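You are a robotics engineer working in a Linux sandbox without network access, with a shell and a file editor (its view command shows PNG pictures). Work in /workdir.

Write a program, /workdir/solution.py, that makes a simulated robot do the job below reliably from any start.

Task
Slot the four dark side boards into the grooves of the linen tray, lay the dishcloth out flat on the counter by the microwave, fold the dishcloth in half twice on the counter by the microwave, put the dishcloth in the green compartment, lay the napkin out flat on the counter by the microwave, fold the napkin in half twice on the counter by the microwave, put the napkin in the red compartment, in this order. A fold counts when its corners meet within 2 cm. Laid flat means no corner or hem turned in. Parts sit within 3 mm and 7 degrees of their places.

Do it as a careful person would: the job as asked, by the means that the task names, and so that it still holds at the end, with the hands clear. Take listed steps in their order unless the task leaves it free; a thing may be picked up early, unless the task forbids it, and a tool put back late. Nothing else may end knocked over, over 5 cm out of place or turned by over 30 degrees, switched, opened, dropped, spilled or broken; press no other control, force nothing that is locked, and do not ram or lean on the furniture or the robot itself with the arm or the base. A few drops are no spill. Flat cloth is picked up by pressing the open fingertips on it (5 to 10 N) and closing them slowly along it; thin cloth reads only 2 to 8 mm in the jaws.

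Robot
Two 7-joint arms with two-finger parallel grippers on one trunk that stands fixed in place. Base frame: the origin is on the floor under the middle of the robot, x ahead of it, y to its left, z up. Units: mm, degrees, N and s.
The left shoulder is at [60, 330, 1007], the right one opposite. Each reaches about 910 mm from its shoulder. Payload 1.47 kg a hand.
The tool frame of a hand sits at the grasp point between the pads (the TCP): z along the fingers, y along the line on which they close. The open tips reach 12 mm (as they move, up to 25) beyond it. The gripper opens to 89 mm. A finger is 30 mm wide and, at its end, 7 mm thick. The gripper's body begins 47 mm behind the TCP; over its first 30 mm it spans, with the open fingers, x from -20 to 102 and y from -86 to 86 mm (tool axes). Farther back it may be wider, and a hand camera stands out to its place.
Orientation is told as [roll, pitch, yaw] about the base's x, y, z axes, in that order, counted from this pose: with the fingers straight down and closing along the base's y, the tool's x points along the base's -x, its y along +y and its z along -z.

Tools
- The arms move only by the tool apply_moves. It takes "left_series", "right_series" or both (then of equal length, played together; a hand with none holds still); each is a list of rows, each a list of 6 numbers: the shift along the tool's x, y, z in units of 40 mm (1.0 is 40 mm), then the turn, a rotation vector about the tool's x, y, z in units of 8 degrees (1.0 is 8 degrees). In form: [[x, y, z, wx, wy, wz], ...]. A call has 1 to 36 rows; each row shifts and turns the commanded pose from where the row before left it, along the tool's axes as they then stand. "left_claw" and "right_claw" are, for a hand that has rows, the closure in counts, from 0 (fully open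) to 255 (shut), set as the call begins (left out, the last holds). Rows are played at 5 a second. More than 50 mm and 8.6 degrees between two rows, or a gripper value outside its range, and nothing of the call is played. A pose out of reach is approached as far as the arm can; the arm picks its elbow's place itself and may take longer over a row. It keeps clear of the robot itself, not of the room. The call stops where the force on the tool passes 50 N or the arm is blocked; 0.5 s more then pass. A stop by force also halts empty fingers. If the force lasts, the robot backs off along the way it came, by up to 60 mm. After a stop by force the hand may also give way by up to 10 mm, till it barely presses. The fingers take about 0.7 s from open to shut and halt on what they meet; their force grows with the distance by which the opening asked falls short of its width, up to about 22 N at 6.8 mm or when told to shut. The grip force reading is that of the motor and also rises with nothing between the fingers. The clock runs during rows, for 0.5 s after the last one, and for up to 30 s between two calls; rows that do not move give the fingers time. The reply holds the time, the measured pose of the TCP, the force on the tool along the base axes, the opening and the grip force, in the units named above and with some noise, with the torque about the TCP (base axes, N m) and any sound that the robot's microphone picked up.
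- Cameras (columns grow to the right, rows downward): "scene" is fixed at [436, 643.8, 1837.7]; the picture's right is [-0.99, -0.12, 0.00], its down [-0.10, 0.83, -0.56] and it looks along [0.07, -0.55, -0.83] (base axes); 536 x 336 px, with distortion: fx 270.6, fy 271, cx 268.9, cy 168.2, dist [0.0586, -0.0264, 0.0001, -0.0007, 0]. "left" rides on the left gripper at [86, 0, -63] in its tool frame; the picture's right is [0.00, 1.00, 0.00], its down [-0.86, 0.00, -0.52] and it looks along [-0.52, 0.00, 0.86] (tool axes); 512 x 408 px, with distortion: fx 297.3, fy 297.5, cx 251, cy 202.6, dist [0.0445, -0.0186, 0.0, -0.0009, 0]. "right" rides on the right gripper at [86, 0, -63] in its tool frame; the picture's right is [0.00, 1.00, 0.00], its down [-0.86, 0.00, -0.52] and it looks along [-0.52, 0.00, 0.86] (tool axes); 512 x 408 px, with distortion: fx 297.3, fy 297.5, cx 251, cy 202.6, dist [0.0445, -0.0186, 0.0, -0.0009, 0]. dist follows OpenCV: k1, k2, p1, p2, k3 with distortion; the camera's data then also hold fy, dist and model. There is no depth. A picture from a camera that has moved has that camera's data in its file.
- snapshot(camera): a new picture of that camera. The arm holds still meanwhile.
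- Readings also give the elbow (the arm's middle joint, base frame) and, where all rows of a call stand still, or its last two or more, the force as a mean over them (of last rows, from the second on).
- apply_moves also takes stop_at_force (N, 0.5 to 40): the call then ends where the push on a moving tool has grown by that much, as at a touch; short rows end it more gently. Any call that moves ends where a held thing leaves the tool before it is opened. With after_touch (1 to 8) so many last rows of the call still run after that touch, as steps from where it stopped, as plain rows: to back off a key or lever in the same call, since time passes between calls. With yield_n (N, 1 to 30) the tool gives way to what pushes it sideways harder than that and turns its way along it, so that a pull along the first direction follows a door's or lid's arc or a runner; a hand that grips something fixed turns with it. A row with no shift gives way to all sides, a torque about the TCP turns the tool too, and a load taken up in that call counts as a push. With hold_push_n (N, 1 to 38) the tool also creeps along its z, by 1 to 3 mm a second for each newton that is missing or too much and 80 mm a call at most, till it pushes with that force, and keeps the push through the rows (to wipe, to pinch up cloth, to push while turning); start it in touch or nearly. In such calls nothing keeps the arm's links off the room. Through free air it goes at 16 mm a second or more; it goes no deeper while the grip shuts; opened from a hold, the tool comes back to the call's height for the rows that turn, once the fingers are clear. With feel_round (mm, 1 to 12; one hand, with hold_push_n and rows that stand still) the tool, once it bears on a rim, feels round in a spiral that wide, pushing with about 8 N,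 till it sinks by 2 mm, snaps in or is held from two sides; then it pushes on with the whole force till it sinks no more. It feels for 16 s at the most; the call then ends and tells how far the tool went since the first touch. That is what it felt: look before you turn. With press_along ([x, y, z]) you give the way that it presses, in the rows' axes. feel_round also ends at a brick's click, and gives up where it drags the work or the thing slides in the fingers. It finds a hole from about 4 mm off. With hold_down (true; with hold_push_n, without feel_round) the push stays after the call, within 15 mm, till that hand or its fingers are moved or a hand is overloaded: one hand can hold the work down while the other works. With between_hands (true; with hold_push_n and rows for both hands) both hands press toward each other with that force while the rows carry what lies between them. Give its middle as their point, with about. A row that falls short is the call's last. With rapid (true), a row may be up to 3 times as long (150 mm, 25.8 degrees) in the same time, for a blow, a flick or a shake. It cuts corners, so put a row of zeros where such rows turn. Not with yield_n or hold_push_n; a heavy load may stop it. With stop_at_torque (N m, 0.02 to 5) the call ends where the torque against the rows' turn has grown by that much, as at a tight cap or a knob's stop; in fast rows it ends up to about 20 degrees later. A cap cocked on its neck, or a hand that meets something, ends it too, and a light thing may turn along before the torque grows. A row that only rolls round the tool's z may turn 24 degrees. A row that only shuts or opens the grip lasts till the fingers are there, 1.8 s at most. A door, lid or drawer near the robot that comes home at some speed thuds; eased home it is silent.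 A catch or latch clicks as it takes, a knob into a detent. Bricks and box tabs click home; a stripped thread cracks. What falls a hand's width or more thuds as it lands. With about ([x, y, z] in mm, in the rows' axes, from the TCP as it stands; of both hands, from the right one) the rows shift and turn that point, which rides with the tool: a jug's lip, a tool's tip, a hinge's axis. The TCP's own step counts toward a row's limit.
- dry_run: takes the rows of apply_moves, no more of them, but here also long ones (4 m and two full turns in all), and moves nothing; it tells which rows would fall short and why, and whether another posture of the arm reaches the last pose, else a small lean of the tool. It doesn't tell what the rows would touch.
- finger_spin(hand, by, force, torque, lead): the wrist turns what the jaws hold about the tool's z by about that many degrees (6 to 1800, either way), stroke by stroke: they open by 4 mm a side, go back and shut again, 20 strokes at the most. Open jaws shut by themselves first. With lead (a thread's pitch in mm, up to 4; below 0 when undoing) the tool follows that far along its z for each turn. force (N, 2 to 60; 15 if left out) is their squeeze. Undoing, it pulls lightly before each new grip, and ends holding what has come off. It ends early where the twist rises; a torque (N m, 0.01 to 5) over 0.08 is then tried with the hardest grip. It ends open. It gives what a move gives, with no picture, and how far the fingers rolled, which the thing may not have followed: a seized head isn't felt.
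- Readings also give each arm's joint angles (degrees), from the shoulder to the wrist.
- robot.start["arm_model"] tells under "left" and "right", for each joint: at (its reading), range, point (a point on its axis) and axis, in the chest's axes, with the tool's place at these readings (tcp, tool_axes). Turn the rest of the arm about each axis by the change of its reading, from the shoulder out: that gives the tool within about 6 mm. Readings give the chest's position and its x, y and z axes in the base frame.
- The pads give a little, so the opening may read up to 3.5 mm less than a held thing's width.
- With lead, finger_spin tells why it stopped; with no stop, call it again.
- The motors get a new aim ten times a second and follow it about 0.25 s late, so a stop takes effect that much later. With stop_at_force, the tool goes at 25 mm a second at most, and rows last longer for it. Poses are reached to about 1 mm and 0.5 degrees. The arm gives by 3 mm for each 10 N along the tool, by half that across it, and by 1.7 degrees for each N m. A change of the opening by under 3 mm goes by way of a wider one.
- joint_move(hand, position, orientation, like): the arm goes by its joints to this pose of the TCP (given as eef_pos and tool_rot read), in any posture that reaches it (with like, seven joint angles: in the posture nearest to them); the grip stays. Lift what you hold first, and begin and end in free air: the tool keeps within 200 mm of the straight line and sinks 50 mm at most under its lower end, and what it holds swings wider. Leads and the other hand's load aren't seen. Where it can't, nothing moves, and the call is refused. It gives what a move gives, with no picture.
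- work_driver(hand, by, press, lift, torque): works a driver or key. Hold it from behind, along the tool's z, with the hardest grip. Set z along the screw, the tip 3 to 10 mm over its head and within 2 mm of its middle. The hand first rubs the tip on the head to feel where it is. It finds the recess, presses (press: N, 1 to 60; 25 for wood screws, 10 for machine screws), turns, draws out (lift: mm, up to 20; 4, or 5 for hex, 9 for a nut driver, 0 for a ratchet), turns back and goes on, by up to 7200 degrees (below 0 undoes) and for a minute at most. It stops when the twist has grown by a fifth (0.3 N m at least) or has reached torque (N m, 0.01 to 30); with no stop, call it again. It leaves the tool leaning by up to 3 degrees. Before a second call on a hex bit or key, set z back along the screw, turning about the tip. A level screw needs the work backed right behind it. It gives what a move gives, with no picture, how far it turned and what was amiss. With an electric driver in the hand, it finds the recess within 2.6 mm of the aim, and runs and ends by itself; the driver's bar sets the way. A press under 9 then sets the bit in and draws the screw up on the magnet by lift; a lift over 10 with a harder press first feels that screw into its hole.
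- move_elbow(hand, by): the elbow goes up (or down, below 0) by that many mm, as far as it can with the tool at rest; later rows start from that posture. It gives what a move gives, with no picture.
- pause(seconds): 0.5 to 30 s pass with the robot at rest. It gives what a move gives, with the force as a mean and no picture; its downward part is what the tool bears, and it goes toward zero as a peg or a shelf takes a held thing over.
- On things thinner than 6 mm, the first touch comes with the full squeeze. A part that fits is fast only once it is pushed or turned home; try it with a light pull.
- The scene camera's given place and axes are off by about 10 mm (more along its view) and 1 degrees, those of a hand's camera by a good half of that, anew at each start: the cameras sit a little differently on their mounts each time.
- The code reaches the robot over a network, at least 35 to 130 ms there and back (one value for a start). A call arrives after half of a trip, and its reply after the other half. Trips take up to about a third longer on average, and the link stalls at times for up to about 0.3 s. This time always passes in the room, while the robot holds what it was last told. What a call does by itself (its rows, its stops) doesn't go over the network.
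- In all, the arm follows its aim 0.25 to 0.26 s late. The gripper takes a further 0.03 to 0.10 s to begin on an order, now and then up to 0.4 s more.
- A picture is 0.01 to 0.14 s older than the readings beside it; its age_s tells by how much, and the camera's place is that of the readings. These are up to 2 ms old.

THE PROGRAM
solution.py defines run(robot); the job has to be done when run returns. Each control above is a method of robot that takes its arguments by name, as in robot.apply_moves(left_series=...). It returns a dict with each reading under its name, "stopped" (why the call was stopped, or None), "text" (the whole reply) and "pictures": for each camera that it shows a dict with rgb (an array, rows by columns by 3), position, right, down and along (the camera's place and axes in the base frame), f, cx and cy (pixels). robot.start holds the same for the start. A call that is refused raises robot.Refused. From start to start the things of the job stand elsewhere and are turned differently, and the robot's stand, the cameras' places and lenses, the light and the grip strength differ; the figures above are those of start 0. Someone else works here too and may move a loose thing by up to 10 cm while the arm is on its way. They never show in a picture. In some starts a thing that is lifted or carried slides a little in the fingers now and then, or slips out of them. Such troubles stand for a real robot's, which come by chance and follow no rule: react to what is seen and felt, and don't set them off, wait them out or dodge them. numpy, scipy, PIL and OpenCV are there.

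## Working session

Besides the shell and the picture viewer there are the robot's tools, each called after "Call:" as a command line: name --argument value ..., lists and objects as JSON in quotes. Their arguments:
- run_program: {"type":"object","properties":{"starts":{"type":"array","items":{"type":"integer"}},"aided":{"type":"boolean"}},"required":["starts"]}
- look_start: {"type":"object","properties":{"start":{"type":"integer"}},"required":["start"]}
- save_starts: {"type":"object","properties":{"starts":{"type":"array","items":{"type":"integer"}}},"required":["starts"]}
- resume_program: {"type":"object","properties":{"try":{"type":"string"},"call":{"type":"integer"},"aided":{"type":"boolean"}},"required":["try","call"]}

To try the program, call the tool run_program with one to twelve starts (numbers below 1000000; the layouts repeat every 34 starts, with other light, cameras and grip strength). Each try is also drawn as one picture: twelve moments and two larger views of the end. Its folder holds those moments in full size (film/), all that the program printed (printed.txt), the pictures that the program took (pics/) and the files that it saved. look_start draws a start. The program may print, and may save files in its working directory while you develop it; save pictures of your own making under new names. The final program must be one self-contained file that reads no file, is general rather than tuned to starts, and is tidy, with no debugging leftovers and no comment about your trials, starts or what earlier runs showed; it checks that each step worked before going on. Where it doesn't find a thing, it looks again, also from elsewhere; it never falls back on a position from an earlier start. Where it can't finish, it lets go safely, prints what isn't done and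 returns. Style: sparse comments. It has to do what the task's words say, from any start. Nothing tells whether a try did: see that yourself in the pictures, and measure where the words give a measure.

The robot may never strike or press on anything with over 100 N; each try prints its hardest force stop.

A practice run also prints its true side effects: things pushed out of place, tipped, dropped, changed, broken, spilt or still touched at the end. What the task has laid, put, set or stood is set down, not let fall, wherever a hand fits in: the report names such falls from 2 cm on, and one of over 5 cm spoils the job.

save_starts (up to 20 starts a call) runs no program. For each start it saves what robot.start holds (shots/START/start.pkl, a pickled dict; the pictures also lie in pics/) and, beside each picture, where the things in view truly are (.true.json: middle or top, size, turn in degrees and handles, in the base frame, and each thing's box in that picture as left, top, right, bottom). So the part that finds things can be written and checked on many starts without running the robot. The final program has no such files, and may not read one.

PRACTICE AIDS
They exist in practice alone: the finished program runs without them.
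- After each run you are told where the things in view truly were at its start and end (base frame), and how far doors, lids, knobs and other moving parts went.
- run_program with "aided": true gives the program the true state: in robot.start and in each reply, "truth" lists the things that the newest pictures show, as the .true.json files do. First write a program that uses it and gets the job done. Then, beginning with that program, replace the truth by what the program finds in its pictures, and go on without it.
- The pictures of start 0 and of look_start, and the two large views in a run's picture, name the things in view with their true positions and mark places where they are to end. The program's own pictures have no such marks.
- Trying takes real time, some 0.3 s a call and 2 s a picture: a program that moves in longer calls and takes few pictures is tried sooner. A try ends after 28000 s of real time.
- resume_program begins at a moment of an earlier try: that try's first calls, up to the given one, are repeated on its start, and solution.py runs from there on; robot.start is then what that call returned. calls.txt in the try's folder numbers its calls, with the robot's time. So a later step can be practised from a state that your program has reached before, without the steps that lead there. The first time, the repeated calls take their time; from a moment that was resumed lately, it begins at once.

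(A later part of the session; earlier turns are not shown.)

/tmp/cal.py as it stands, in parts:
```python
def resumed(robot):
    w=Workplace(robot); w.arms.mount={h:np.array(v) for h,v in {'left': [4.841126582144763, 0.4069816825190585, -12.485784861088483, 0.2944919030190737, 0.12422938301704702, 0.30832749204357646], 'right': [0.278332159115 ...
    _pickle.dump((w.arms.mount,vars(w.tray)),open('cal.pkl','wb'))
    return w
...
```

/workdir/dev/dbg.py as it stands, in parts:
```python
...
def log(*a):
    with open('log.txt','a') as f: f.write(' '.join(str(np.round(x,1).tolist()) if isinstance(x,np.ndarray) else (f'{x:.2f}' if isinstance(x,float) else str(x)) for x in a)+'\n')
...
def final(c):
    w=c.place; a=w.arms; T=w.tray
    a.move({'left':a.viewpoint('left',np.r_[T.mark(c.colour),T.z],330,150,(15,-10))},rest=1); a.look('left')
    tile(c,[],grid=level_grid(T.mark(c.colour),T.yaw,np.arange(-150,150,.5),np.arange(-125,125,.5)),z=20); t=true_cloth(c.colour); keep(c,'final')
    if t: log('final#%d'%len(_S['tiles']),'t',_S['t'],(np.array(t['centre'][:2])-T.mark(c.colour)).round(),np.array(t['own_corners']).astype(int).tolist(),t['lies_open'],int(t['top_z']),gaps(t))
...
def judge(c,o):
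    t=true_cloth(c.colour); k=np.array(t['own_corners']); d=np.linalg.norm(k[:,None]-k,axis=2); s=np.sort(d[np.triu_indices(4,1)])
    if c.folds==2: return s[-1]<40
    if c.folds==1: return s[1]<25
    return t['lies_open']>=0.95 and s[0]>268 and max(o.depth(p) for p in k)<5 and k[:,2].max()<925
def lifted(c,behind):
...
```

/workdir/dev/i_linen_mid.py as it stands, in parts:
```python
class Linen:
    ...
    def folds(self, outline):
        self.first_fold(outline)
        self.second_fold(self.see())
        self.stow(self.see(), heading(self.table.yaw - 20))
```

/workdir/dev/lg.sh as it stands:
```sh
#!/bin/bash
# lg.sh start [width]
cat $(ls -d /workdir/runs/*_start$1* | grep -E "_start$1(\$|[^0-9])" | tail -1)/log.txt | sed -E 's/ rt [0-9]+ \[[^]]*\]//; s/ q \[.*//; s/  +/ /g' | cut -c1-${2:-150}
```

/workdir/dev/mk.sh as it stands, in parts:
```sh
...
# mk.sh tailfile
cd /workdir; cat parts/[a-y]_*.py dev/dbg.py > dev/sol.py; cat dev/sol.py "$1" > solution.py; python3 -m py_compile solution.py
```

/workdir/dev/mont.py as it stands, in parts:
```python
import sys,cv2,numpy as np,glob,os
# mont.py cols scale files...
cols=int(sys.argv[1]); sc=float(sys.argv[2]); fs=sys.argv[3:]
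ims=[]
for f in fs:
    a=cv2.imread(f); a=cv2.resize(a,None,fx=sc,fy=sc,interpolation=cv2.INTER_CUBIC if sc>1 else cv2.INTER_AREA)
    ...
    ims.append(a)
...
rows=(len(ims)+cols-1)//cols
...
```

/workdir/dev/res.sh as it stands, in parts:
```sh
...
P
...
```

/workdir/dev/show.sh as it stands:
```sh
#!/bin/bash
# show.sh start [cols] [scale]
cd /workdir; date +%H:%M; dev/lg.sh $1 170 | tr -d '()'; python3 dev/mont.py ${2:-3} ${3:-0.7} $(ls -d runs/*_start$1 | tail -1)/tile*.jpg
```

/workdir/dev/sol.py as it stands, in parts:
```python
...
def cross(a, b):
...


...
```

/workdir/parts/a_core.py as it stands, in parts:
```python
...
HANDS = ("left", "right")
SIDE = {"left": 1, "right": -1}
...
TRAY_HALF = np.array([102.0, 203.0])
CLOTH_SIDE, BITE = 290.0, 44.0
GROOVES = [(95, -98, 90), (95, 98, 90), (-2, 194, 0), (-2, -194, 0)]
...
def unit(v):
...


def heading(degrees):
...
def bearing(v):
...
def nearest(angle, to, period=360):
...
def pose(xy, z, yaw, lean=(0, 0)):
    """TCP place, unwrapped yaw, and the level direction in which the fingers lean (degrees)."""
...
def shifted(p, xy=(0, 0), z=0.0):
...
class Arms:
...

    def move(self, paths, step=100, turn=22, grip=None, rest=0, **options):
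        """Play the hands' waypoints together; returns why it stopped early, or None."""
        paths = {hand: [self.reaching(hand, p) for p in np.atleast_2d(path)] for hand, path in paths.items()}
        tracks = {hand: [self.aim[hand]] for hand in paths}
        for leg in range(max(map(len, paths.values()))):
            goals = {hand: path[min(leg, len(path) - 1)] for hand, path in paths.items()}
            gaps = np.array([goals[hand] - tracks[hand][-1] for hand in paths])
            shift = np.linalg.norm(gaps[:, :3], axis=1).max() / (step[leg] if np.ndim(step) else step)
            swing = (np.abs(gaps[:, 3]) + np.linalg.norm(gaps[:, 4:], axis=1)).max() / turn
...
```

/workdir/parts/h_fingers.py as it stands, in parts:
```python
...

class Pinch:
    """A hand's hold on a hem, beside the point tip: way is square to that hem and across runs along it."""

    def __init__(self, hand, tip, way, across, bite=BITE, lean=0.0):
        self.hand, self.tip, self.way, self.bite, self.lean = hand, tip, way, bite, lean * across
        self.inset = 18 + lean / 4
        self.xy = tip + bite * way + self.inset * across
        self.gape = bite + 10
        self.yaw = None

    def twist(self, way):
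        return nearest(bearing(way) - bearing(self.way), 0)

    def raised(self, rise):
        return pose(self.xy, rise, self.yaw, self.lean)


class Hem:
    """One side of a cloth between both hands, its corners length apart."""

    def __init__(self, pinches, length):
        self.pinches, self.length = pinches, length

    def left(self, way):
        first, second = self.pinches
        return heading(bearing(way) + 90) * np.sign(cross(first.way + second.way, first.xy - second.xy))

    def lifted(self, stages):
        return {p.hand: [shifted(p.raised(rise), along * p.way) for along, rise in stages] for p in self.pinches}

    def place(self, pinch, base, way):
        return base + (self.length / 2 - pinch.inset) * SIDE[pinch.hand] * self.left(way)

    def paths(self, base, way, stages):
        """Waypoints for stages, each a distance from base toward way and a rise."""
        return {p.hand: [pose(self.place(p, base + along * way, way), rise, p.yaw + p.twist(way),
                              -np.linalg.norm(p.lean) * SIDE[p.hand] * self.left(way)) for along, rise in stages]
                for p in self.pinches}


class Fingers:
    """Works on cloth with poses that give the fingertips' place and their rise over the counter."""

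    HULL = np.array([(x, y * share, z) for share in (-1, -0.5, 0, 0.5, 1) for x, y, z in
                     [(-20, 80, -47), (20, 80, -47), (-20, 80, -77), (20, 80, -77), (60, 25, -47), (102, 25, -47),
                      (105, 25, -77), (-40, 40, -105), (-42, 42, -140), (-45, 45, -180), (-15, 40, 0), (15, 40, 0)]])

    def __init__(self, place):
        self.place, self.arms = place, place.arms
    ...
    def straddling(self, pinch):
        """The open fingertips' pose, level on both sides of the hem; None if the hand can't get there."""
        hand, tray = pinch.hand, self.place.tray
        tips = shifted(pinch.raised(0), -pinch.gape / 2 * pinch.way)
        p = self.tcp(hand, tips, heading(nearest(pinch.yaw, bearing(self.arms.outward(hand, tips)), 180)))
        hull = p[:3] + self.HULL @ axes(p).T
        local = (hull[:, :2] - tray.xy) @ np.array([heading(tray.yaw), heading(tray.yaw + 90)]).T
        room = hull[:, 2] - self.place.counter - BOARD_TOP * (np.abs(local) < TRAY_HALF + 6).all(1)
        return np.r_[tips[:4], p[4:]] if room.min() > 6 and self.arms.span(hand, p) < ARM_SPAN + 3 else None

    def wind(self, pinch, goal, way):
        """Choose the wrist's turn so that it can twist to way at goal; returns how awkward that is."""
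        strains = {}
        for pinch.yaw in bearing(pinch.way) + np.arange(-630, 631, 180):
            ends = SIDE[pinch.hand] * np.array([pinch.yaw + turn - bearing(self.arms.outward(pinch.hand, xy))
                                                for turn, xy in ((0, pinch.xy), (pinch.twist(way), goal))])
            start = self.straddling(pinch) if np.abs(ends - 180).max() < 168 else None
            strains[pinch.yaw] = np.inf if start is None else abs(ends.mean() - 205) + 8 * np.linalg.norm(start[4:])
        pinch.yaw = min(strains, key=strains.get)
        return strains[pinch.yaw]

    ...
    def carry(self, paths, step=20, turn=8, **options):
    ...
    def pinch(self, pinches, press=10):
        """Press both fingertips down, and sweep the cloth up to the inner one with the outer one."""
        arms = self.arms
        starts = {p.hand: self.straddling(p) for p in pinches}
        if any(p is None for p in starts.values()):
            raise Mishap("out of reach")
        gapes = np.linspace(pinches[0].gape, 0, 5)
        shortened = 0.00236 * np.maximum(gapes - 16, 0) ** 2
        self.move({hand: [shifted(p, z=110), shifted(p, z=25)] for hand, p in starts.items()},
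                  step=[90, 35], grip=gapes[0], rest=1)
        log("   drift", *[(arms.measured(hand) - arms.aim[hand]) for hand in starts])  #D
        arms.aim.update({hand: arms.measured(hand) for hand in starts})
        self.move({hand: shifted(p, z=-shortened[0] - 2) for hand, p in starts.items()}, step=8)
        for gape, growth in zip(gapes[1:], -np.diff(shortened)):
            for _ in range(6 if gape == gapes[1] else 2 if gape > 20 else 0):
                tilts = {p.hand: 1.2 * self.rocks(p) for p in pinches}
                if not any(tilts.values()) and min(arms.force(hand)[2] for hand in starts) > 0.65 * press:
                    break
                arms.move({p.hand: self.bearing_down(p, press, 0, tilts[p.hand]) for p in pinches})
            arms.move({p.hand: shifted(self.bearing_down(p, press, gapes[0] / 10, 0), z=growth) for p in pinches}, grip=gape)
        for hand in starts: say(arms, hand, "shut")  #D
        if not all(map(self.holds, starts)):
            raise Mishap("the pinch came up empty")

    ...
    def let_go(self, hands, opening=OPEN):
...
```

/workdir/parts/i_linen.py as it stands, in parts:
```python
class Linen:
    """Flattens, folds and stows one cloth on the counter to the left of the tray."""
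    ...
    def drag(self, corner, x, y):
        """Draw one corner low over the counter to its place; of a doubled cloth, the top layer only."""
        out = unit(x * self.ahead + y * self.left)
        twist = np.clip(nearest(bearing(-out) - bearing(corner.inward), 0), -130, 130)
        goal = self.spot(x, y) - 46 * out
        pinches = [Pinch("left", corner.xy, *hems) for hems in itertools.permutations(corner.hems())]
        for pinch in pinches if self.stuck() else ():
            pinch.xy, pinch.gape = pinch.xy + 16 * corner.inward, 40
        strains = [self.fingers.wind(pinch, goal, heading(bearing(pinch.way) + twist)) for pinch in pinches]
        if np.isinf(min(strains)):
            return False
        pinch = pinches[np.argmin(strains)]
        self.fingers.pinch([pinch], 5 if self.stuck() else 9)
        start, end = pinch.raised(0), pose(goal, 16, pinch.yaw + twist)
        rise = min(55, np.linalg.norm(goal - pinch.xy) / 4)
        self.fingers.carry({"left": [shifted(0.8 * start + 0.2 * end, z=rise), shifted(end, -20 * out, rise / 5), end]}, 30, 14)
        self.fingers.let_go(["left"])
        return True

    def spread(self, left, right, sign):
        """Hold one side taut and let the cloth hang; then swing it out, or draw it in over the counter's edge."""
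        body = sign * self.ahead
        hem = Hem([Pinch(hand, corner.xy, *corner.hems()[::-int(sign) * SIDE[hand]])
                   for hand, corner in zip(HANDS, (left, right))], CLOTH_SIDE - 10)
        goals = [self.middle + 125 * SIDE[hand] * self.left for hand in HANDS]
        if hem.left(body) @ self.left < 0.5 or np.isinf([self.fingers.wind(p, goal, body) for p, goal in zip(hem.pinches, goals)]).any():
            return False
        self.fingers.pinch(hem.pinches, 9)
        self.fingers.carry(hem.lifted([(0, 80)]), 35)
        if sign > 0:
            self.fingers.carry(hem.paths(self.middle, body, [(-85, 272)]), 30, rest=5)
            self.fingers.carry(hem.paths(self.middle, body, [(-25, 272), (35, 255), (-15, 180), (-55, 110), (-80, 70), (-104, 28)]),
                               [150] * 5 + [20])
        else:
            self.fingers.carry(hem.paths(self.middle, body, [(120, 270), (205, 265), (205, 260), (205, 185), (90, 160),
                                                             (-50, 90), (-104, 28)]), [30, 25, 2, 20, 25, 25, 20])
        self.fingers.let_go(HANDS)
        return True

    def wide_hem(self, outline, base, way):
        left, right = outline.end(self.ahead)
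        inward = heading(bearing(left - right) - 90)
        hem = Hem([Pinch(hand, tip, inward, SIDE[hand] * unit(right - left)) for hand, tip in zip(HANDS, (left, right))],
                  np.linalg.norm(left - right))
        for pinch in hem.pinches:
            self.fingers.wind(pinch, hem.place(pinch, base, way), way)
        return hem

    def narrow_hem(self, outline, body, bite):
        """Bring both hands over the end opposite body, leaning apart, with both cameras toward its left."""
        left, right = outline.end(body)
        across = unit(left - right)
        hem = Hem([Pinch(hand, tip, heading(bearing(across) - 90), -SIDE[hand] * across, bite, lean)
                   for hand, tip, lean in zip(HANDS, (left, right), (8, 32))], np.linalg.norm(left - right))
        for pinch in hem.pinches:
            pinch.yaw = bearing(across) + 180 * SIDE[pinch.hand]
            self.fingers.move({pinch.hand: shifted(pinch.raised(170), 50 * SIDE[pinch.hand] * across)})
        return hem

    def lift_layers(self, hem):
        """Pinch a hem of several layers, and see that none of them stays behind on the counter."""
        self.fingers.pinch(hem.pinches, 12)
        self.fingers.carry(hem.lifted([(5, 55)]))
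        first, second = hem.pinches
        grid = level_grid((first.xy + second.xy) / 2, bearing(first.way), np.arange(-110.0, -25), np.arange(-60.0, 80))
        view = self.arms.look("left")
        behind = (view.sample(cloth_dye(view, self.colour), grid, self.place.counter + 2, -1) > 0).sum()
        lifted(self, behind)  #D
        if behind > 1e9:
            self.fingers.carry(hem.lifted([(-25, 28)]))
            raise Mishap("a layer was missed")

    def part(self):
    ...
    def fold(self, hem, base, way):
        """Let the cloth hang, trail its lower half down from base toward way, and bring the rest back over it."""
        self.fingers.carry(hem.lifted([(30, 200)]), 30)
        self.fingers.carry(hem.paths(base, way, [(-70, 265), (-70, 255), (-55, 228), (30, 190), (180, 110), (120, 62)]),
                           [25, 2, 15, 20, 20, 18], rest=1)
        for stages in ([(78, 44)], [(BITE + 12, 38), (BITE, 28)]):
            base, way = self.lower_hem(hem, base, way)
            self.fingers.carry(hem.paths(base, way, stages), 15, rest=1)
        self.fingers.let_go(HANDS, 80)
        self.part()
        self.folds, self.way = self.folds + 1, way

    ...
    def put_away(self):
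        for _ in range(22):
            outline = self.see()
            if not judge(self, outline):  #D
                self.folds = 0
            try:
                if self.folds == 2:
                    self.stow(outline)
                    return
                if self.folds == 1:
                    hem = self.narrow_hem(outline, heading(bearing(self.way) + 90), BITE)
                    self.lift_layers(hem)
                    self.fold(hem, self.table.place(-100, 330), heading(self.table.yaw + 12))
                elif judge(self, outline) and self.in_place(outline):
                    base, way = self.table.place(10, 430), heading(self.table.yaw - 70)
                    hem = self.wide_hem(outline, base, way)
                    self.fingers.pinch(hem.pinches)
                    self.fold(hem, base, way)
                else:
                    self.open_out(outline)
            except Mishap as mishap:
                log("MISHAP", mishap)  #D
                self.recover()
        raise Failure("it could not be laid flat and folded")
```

Call:
resume_program --try "024_start3" --call 62 --aided true

```text
start 3: the program ran to its end; ended at 513 s after 309 calls; force stops 0; side effects: none; picture: runs/034_start3/film.png
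truly, at the start (base frame, mm): side board middle [530.0, -336.0, 942.0], turned 5.0 degrees; side board middle [533.0, -370.0, 942.0], turned 5.0 degrees; side board middle [536.0, -404.0, 942.0], turned 5.0 degrees; side board middle [539.0, -438.0, 942.0], turned 5.0 degrees; dishcloth middle [681.0, 200.0, 929.0], its own corners [[641.0, 293.0, 929.0], [749.0, 229.0, 911.0], [743.0, 196.0, 920.0], [566.0, 221.0, 911.0]], 26% lying open; counter by the microwave top [680.0, 300.0, 910.0], turned -90.0 degrees; green compartment top [552.0, -192.0, 926.0], turned -90.0 degrees; napkin middle [825.0, 443.0, 933.0], its own corners [[836.0, 419.0, 911.0], [801.0, 338.0, 913.0], [846.0, 374.0, 911.0], [826.0, 527.0, 911.0]], 20% lying open; red compartment top [552.0, 2.0, 926.0], turned -90.0 degrees; linen tray middle [555.0, -95.0, 933.0], turned -90.0 degrees; slotted rack middle [535.0, -387.0, 918.0], turned -85.0 degrees
truly, at the end (base frame, mm): side board middle [530.0, -336.0, 942.0], turned 5.0 degrees; side board middle [533.0, -370.0, 942.0], turned 5.0 degrees; side board middle [536.0, -404.0, 942.0], turned 5.0 degrees; side board middle [539.0, -438.0, 942.0], turned 5.0 degrees; dishcloth middle [518.0, 239.0, 923.0], its own corners [[522.0, 241.0, 931.0], [444.0, 272.0, 922.0], [549.0, 109.0, 928.0], [422.0, 188.0, 915.0]], 33% lying open; counter by the microwave top [680.0, 300.0, 910.0], turned -90.0 degrees; green compartment top [552.0, -192.0, 926.0], turned -90.0 degrees; napkin middle [825.0, 443.0, 933.0], its own corners [[836.0, 419.0, 911.0], [801.0, 338.0, 913.0], [846.0, 374.0, 911.0], [826.0, 527.0, 911.0]], 20% lying open; red compartment top [552.0, 2.0, 926.0], turned -90.0 degrees; slotted rack middle [535.0, -387.0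, 918.0], turned -85.0 degrees; cheddar strip middle [507.0, -522.0, 920.0], turned -2.0 degrees; cheddar strip middle [603.0, -522.0, 920.0], turned 2.0 degrees; linen tray middle [555.0, -95.0, 933.0], turned -90.0 degrees; ham strip middle [507.0, -594.0, 921.0], turned -2.0 degrees; ham strip middle [603.0, -594.0, 921.0], turned 2.0 degrees; filling tray middle [555.0, -630.0, 914.0], turned -90.0 degrees
truly, parts that move: microwave power dial turns from 0 (shut) to 180 (open) degrees: 180 at the start, 180 to 180 on the way, 180 at the end; microwave timer dial turns from 0 (shut) to 300 (open) degrees: 0 at the start, 0 to 0 on the way, 0 at the end; microwave door turns from 0 (shut) to 100 (open) degrees: 0 at the start, 0 to 0 on the way, 0 at the end
```

```bash
/workdir/dev/show.sh 3 4 0.6
```

```text
19:19
see#1 t 84.00 77166 [[721, 463, 911], [732, 178, 914], [457, 158, 911], [444, 438, 913]] 0.98 925 
 drift [2.1, -0.9, -0.7, 0.1, -0.1, 0.2] [1.9, 2.4, -4.2, -0.2, -0.1, -0.2]
shut l t 94.70 F [-2.8, -0.4, 12.3] w 7.60 24.50
shut r t 94.70 F [-2.2, -1.0, 10.8] w 8.40 24.80
 mid l [704.0, 376.0] [8.0, 7.0] [[711, 372, 923]]
 mid r [440.0, 285.0] [3.0, 6.0] [[444, 277, 924]]
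 mid l [705.0, 375.0] [1.0, 1.0] [[711, 373, 923]]
 mid r [439.0, 281.0] [3.0, -3.0] [[444, 277, 924]]
see#2 t 119.00 37675 [[711, 375, 923], [445, 277, 924], [451, 270, 913], [709, 355, 923]] 0.50 937 GAP2 14 20
 drift [-0.1, -1.8, 1.1, 0.0, 0.3, 0.2] [-2.6, -0.5, -1.9, 0.4, -0.1, 0.1]
shut l t 134.90 F [-0.7, -1.5, 11.9] w 7.70 23.00
shut r t 134.90 F [-1.2, -0.1, 8.8] w 10.30 26.00
 lifted 0 [[703, 376, 923], [488, 286, 981], [499, 254, 989], [700, 355, 920]] [3.7, 9.0]
 mid l [422.0, 310.0] [-15.0, 16.0] [[424, 322, 911], [439, 305, 918]]
 mid r [451.0, 189.0] [-13.0, 22.0] []
 mid l [411.0, 315.0] [-10.0, 7.0] [[414, 317, 911], [431, 300, 916]]
 mid r [451.0, 186.0] [-0.0, 3.0] []
see#3 t 160.60 20800 [[385, 290, 904], [428, 322, 937], [438, 285, 942], [404, 280, 915]] 0.28 942 GAP4 65
 do drag 0.48 [[582.0, 237.0], 1.0, -1.0]
 drift [0.3, -1.1, -0.9, -0.0, -0.2, -0.2]
shut l t 170.70 F [0.6, -3.1, 11.1] w 6.80 23.10
see#4 t 177.60 20636 [[536, 294, 911], [589, 311, 923], [587, 271, 935], [552, 274, 916]] 0.28 941 GAP4 60
 do spread 0.36 [[538.0, 294.0], [712.0, 179.0], 1.0]
 do spread 0.35 [[680.0, 314.0], [563.0, 160.0], -1.0]
 drift [0.4, 1.8, 1.0, 0.0, 0.2, 0.1] [2.2, -1.7, 3.0, -0.4, 0.0, 0.0]
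shut l t 191.60 F [1.5, 0.9, 8.5] w 7.30 9.10
shut r t 191.60 F [0.0, -1.8, 9.1] w 4.60 8.50
STOP 196.80 stopped in row 14 left hand: the held thing left the tool; the commanded pose is now the measured one
MISHAP stopped in row 14 left hand: the held thing left the tool; the commanded pose is now the measured one
see#5 t 209.10 16433 [[566, 248, 915], [431, 280, 924], [539, 238, 911], [576, 315, 933]] 0.23 966 
 do drag 0.18 [[537.0, 239.0], -1.0, -1.0]
 drift [1.4, -1.2, 0.2, 0.1, -0.1, 0.0]
shut l t 220.30 F [0.7, -1.4, 10.4] w 8.80 13.20
see#6 t 226.60 18140 [[460, 182, 936], [391, 291, 924], [440, 184, 911], [519, 216, 924]] 0.25 966 
 do drag 0.25 [[403.0, 329.0], -1.0, 1.0]
 drift [-0.3, -1.4, -0.7, 0.0, -0.1, -0.2]
shut l t 235.50 F [-0.1, 0.6, 3.8] w 3.50 23.00
see#7 t 242.30 18561 [[426, 325, 926], [443, 427, 948], [427, 280, 911], [514, 297, 918]] 0.27 964 
 do drag 0.15 [[425.0, 280.0], -1.0, -1.0]
 drift [0.4, 1.0, -0.5, 0.0, 0.0, 0.2]
shut l t 252.20 F [-0.9, -2.0, 6.2] w 2.00 13.40
see#8 t 258.40 19434 [[409, 214, 922], [408, 353, 915], [430, 202, 920], [500, 211, 920]] 0.27 960 
 do drag 0.33 [[384.0, 288.0], -1.0, 1.0]
 drift [-0.6, 1.6, 0.5, -0.0, 0.2, 0.1]
shut l t 268.00 F [0.1, 1.5, 6.1] w 3.60 28.10
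see#9 t 275.10 23493 [[444, 390, 934], [402, 388, 912], [478, 224, 911], [419, 367, 940]] 0.32 956 
 do drag 0.29 [[478.0, 225.0], -1.0, -1.0]
 drift [1.1, -1.0, -1.0, -0.1, -0.1, -0.2]
shut l t 284.30 F [-1.2, -1.2, 10.3] w 3.20 28.20
see#10 t 290.20 25992 [[441, 381, 931], [407, 406, 911], [449, 179, 913], [403, 330, 921]] 0.36 947 
 do spread 0.11 [[408.0, 404.0], [445.0, 175.0], 1.0]
 drift [0.1, 0.1, 2.8, 0.1, -0.2, 0.1] [2.9, -2.3, -1.6, -0.5, 0.1, 0.0]
shut l t 301.50 F [-2.6, -1.1, 13.0] w 4.10 28.10
shut r t 301.50 F [-0.4, 1.5, 10.3] w 2.90 25.00
SHORT [470.0, 197.0, 963.0, -90.0, 0.0, 0.0] r t 311.50 F [-0.3, -0.3, 0.8] w 88.80 0.00
see#11 t 315.70 21956 [[460, 407, 948], [442, 438, 913], [432, 167, 911], [405, 353, 921]] 0.31 953 
 do drag 0.20 [[403.0, 349.0], -1.0, 1.0]
 drift [-1.3, 0.2, -2.4, -0.0, 0.1, 0.1]
shut l t 326.20 F [-1.3, 1.0, 10.1] w 5.80 6.60
see#12 t 333.20 20494 [[522, 474, 931], [494, 503, 911], [396, 326, 845], [446, 463, 913]] 0.30 950 
 do drag 0.05 [[399.0, 388.0], -1.0, -1.0]
 drift [-0.4, -0.9, 1.9, -0.0, -0.1, -0.1]
shut l t 342.10 F [-0.8, 1.0, 5.1] w 4.10 26.20
see#13 t 349.10 22970 [[456, 342, 923], [414, 359, 911], [407, 118, 910], [394, 268, 903]] 0.34 949 
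 do drag 0.06 [[394.0, 265.0], -1.0, 1.0]
 drift [0.4, -0.3, 0.6, -0.1, 0.2, 0.1]
shut l t 357.00 F [-0.9, 2.1, 5.8] w 6.70 20.40
see#14 t 363.80 16949 [[477, 427, 920], [435, 443, 911], [410, 367, 827], [452, 477, 911]] 0.25 959 
 do drag 0.16 [[565.0, 375.0], 1.0, -1.0]
 drift [0.8, -0.9, -2.5, 0.1, -0.2, -0.2]
shut l t 371.20 F [-0.6, -1.3, 7.8] w 5.00 27.80
see#15 t 379.00 26541 [[654, 229, 922], [675, 306, 911], [486, 279, 911], [663, 323, 911]] 0.35 954 
 do drag 0.32 [[667.0, 318.0], -1.0, 1.0]
 drift [-0.6, 2.8, -0.2, 0.1, 0.0, 0.2]
shut l t 389.30 F [-0.3, 1.1, 10.3] w 8.40 27.50
see#16 t 397.90 25715 [[504, 400, 916], [441, 453, 912], [413, 243, 912], [440, 448, 912]] 0.35 949 
 do drag 0.20 [[596.0, 431.0], 1.0, 1.0]
 drift [-0.3, -1.9, 0.3, -0.2, 0.2, -0.2]
shut l t 410.00 F [-0.3, 0.8, 12.2] w 6.10 17.70
see#17 t 417.40 24984 [[674, 379, 926], [568, 435, 913], [587, 226, 912], [557, 423, 911]] 0.33 958 
 do drag 0.23 [[560.0, 429.0], -1.0, 1.0]
 drift [-0.7, 2.3, 0.8, -0.0, -0.2, 0.3]
shut l t 427.20 F [-1.7, 1.5, 9.5] w 4.20 16.70
see#18 t 433.60 24409 [[538, 394, 924], [446, 455, 911], [441, 250, 911], [441, 448, 914]] 0.33 955 
 do drag 0.13 [[441.0, 250.0], -1.0, -1.0]
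 drift [0.4, -1.2, 1.5, 0.0, 0.2, -0.1]
shut l t 441.50 F [0.0, -1.0, 6.7] w 3.90 7.30
see#19 t 447.70 29392 [[513, 341, 919], [446, 430, 916], [426, 167, 916], [405, 356, 912]] 0.40 948 
 do drag 0.23 [[597.0, 376.0], 1.0, 1.0]
 drift [-0.0, -1.4, -0.9, 0.2, 0.0, 0.0]
shut l t 456.90 F [1.9, -2.4, 10.2] w 6.70 10.40
see#20 t 465.50 28426 [[663, 374, 913], [573, 451, 915], [633, 191, 915], [546, 369, 911]] 0.37 949 
 do drag 0.40 [[574.0, 449.0], -1.0, 1.0]
 drift [-1.3, 1.6, -0.5, -0.2, -0.1, -0.0]
shut l t 476.00 F [-0.8, 1.0, 9.3] w 4.30 9.60
see#21 t 482.70 29273 [[519, 407, 914], [441, 449, 921], [541, 216, 916], [424, 375, 912]] 0.39 945 
 do drag 0.09 [[579.0, 487.0], 1.0, 1.0]
 drift [2.0, -1.0, 0.3, 0.2, -0.2, 0.1]
shut l t 491.40 F [1.7, -0.6, 10.2] w 8.40 14.60
see#22 t 498.80 24453 [[663, 364, 923], [596, 433, 922], [597, 212, 916], [549, 366, 916]] 0.33 963 
 do drag 0.10 [[549.0, 346.0], -1.0, -1.0]
 drift [-2.0, -0.3, -0.2, -0.1, 0.3, -0.0]
shut l t 507.10 F [0.2, -1.4, 7.4] w 5.50 18.80
Traceback most recent call last:
 File "solution.py", line 1104, in run
 try: trialrobot
 ~~~~~^^^^^^^
 File "solution.py", line 1173, in trial
 w=resumedrobot; c=Linenw,'green'; c.put_away; finalc
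 ~~~~~~~~~~^^
 File "solution.py", line 1088, in put_away
 raise Failure"it could not be laid flat and folded"
<run_path>.Failure: it could not be laid flat and folded
```

View /workdir/dev/v.png

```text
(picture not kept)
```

```bash
cd /workdir && python3 - <<'P'
s=open('parts/h_fingers.py').read()
i=s.index('class Pinch:'); j=s.index('class Fingers:')
s=s[:i]+'''class Pinch:
    """A hand's hold on cloth: where the pads meet, the way they close, and how far the hand follows meanwhile."""

    def __init__(self, hand, xy, way, gape, sweep=0.0, lean=(0, 0)):
        self.hand, self.xy, self.way, self.gape, self.sweep, self.lean = hand, xy, way, gape, sweep, lean
        self.yaw = None

    @classmethod
    def of_hem(cls, hand, tip, way, across, bite=BITE, lean=0.0):
        """Beside the point tip; way is square to the hem and across runs along it."""
        return cls(hand, tip + bite * way + (18 + lean / 4) * across, way, bite + 11, bite / 2 + 5, lean * across)

    def raised(self, rise):
        return pose(self.xy, rise, self.yaw, self.lean)


class Line:
    """A line of the cloth that both hands hold; at each of its ends, the cloth lies toward that end's body."""

    def __init__(self, pinches, ends, bodies, length=None):
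        self.pinches, self.ends, self.bodies = pinches, ends, bodies
        self.length = length or np.linalg.norm(ends[0] - ends[1])
        self.sense = np.sign(cross(bodies[0] + bodies[1], ends[0] - ends[1]))

    def left(self, way):
        return self.sense * heading(bearing(way) + 90)

    def lifted(self, stages):
        return {p.hand: [shifted(p.raised(rise), along * body) for along, rise in stages]
                for p, body in zip(self.pinches, self.bodies)}

    def paths(self, base, way, stages):
        """Waypoints for stages, each the hands' distance from base toward way and their rise."""
        paths = {}
        for p, end, body in zip(self.pinches, self.ends, self.bodies):
            twist = nearest(bearing(way) - bearing(body), 0)
            aside = (self.length / 2 - abs(cross(body, p.xy - end))) * SIDE[p.hand] * self.left(way)
            lean = np.linalg.norm(p.lean) * heading(bearing(p.lean) + twist)
            paths[p.hand] = [pose(base + along * way + aside, rise, p.yaw + twist, lean) for along, rise in stages]
        return paths


'''+s[j:]
s=s.replace('-pinch.gape / 2 * pinch.way','-pinch.sweep * pinch.way').replace('gapes[0] / 10, 0)','p.sweep / 5, 0)')
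s=s.replace('''    def wind(self, pinch, goal, way):
        """Choose the wrist's turn so that it can twist to way at goal;''','''    def wind(self, pinch, goal, twist):
        """Choose the wrist's turn so that it can twist on the way to goal;''').replace('(pinch.twist(way), goal)','(twist, goal)')
s=s.replace('''    def move(self, paths''','''    def can_lay(self, line, base, way):
        return all(self.wind(p, base + 115 * SIDE[p.hand] * line.left(way), nearest(bearing(way) - bearing(body), 0)) < np.inf
                   for p, body in zip(line.pinches, line.bodies))

    def move(self, paths''')
open('parts/h_fingers.py','w').write(s)
s=open('parts/a_core.py').read().replace('290.0, 44.0','290.0, 33.0'); open('parts/a_core.py','w').write(s)
s=open('parts/i_linen.py').read()
s=s.replace('Pinch("left", corner.xy, *hems)','Pinch.of_hem("left", corner.xy, *hems)').replace('goal, heading(bearing(pinch.way) + twist))','goal, twist)').replace('- 46 * out','- 36 * out')
i=s.index('    def spread('); j=s.index('    def lift_layers(')
s=s[:i]+'''    def spread(self, left, right, sign):
        """Hold one side taut and let the cloth hang; then swing it out, or draw it in over the counter's edge."""
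        body = sign * self.ahead
        hems = [corner.hems()[::int(sign) * SIDE[hand]] for hand, corner in zip(HANDS, (left, right))]
        ends = [left.xy, right.xy]
        line = Line([Pinch.of_hem(hand, end, *ways) for hand, end, ways in zip(HANDS, ends, hems)],
                    ends, [ways[1] for ways in hems], CLOTH_SIDE)
        if line.sense != sign or not self.fingers.can_lay(line, self.middle, body):
            return False
        self.fingers.pinch(line.pinches, 8)
        self.fingers.carry(line.lifted([(0, 80)]), 35)
        if sign > 0:
            self.fingers.carry(line.paths(self.middle, body, [(-100, 295)]), 30, rest=5)
            self.fingers.carry(line.paths(self.middle, body, [(-40, 295), (20, 280), (-30, 205), (-75, 125), (-105, 65), (-127, 14)]),
                               [150] * 5 + [20])
        else:
            self.fingers.carry(line.paths(self.middle, body, [(120, 290), (205, 285), (205, 280), (205, 210), (90, 180),
                                                              (-60, 95), (-127, 14)]), [30, 25, 2, 20, 25, 25, 20])
        self.fingers.let_go(HANDS, 70)
        return True

    def first_fold(self, outline):
        """Pinch up the middles of the side hems, let both halves hang, and trail them down together."""
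        near, far = outline.end(self.ahead), outline.end(-self.ahead)[::-1]
        ends = [(a + b) / 2 for a, b in zip(near, far)]
        across = unit(ends[0] - ends[1])
        body, way = heading(bearing(across) - 90), heading(self.table.yaw - 70)
        line = Line([Pinch(hand, end - 18 * SIDE[hand] * across, body, 40) for hand, end in zip(HANDS, ends)], ends, [body] * 2)
        log("  ends", np.array(ends))  #D
        centre = self.table.place(35, 362)
        self.fingers.can_lay(line, centre, way)
        self.fingers.pinch(line.pinches, 8)
        self.fingers.carry(line.lifted([(0, 60), (0, 165)]), 25)
        self.fingers.carry(line.paths(centre, way, [(-160, 165), (-160, 157), (-145, 140), (-45, 112), (5, 80), (40, 40), (55, 15)]),
                           [25, 2] + [18] * 5)
        self.fingers.let_go(HANDS, 60)
        self.part()
        self.folds, self.way = 1, way

    def narrow_hem(self, outline, body, bite):
        """Bring both hands over the end opposite body, leaning apart, with both cameras toward its left."""
        ends = outline.end(body)
        across = unit(ends[0] - ends[1])
        body = heading(bearing(across) - 90)
        hem = Line([Pinch.of_hem(hand, end, body, -SIDE[hand] * across, bite, lean)
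                    for hand, end, lean in zip(HANDS, ends, (8, 32))], ends, [body] * 2)
        for pinch in hem.pinches:
            pinch.yaw = bearing(across) + 180 * SIDE[pinch.hand]
            self.fingers.move({pinch.hand: shifted(pinch.raised(170), 50 * SIDE[pinch.hand] * across)})
        return hem

'''+s[j:]
s=s.replace('[(BITE + 12, 38), (BITE, 28)]','[(56, 38), (44, 28)]').replace('heading(bearing(self.way) + 90), BITE)','heading(bearing(self.way) + 90), 44)')
i=s.index('                    base, way = self.table.place(10, 430)'); j=s.index('                else:\n                    self.open_out')
s=s[:i]+'                    self.first_fold(outline)\n'+s[j:]
s=s.replace('for _ in range(22):','for _ in range(13):')
open('parts/i_linen.py','w').write(s)
s=open('dev/dbg.py').read()
s=s.replace("    if c.folds==2: return s[-1]<40\n    if c.folds==1: return s[1]<25\n","    if c.folds or len(c.areas)>=_S.get('most',8): return True\n")
open('dev/dbg.py','w').write(s)
s=open('parts/h_fingers.py').read()
s=''.join(l for l in s.splitlines(True) if '"   drift"' not in l); open('parts/h_fingers.py','w').write(s)
P
cat > dev/t_e12.py <<'P'
def trial(robot):
    _S['most']=2; w=resumed(robot); c=Linen(w,'green'); c.put_away(); final(c)
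P
dev/res.sh dev/t_e12.py 024_start3; python3 dev/mock.py 2>&1 | cut -c1-110| tail -32; grep -E "see#[23] " runs/024_start3/log.txt | cut -c1-30; grep snapshot runs/024_start3/calls.txt | sed -n '13,17p'
```

```text
(0, 0)
  spread [[162.0, 557.0], [-122.0, 557.0]] 1.0 True [ 398.  158. 1058. -180.    0.    0.]
  spread [[-122.0, 557.0], [-122.0, 273.0]] 1.0 True [ 398.  158. 1058. -180.    0.    0.]
  spread [[162.0, 273.0], [-122.0, 273.0]] -1.0 True [ 646.  153. 1061. -180.   20.   17.]
  spread [[162.0, 557.0], [162.0, 273.0]] -1.0 True [ 646.  153. 1061. -180.   20.   17.]
(50, 50)
  spread [[162.0, 557.0], [-122.0, 557.0]] 1.0 True [ 448.  208. 1058.    0.    4.    5.]
  spread [[-122.0, 557.0], [-122.0, 273.0]] 1.0 True [ 448.  208. 1058. -180.    4.    5.]
  spread [[162.0, 273.0], [-122.0, 273.0]] -1.0 True [ 692.  199. 1061. -180.   31.   26.]
  spread [[162.0, 557.0], [162.0, 273.0]] -1.0 False 
(0, 100)
  spread [[162.0, 557.0], [-122.0, 557.0]] 1.0 True [ 398.  258. 1058.    0.    4.    8.]
  spread [[-122.0, 557.0], [-122.0, 273.0]] 1.0 True [ 398.  258. 1058. -180.    4.    8.]
  spread [[162.0, 273.0], [-122.0, 273.0]] -1.0 True [ 643.  249. 1060. -180.   28.   28.]
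  spread [[162.0, 557.0], [162.0, 273.0]] -1.0 False 
(-50, -50)
  spread [[162.0, 557.0], [-122.0, 557.0]] 1.0 True [ 348.  108. 1058. -180.    0.    0.]
  spread [[-122.0, 557.0], [-122.0, 273.0]] 1.0 True [ 348.  108. 1058. -180.    0.    0.]
  spread [[162.0, 273.0], [-122.0, 273.0]] -1.0 True [ 601.  107. 1059. -180.    9.    8.]
  spread [[162.0, 557.0], [162.0, 273.0]] -1.0 True [ 601.  107. 1059. -180.    9.    8.]
(-50, 50)
  spread [[162.0, 557.0], [-122.0, 557.0]] 1.0 True [ 348.  208. 1058. -180.    0.    0.]
  spread [[-122.0, 557.0], [-122.0, 273.0]] 1.0 True [ 348.  208. 1058. -180.    0.    0.]
  spread [[162.0, 273.0], [-122.0, 273.0]] -1.0 True [ 597.  203. 1061. -180.   18.   18.]
  spread [[162.0, 557.0], [162.0, 273.0]] -1.0 True [ 597.  203. 1061. -180.   18.   18.]
see#2 t 42.40 56168 [[727, 405
see#3 t 57.10 60110 [[737, 417
28 27.2 s snapshot
39 42.5 s snapshot
50 57.2 s snapshot
62 82.8 s snapshot
71 102.3 s snapshot
```

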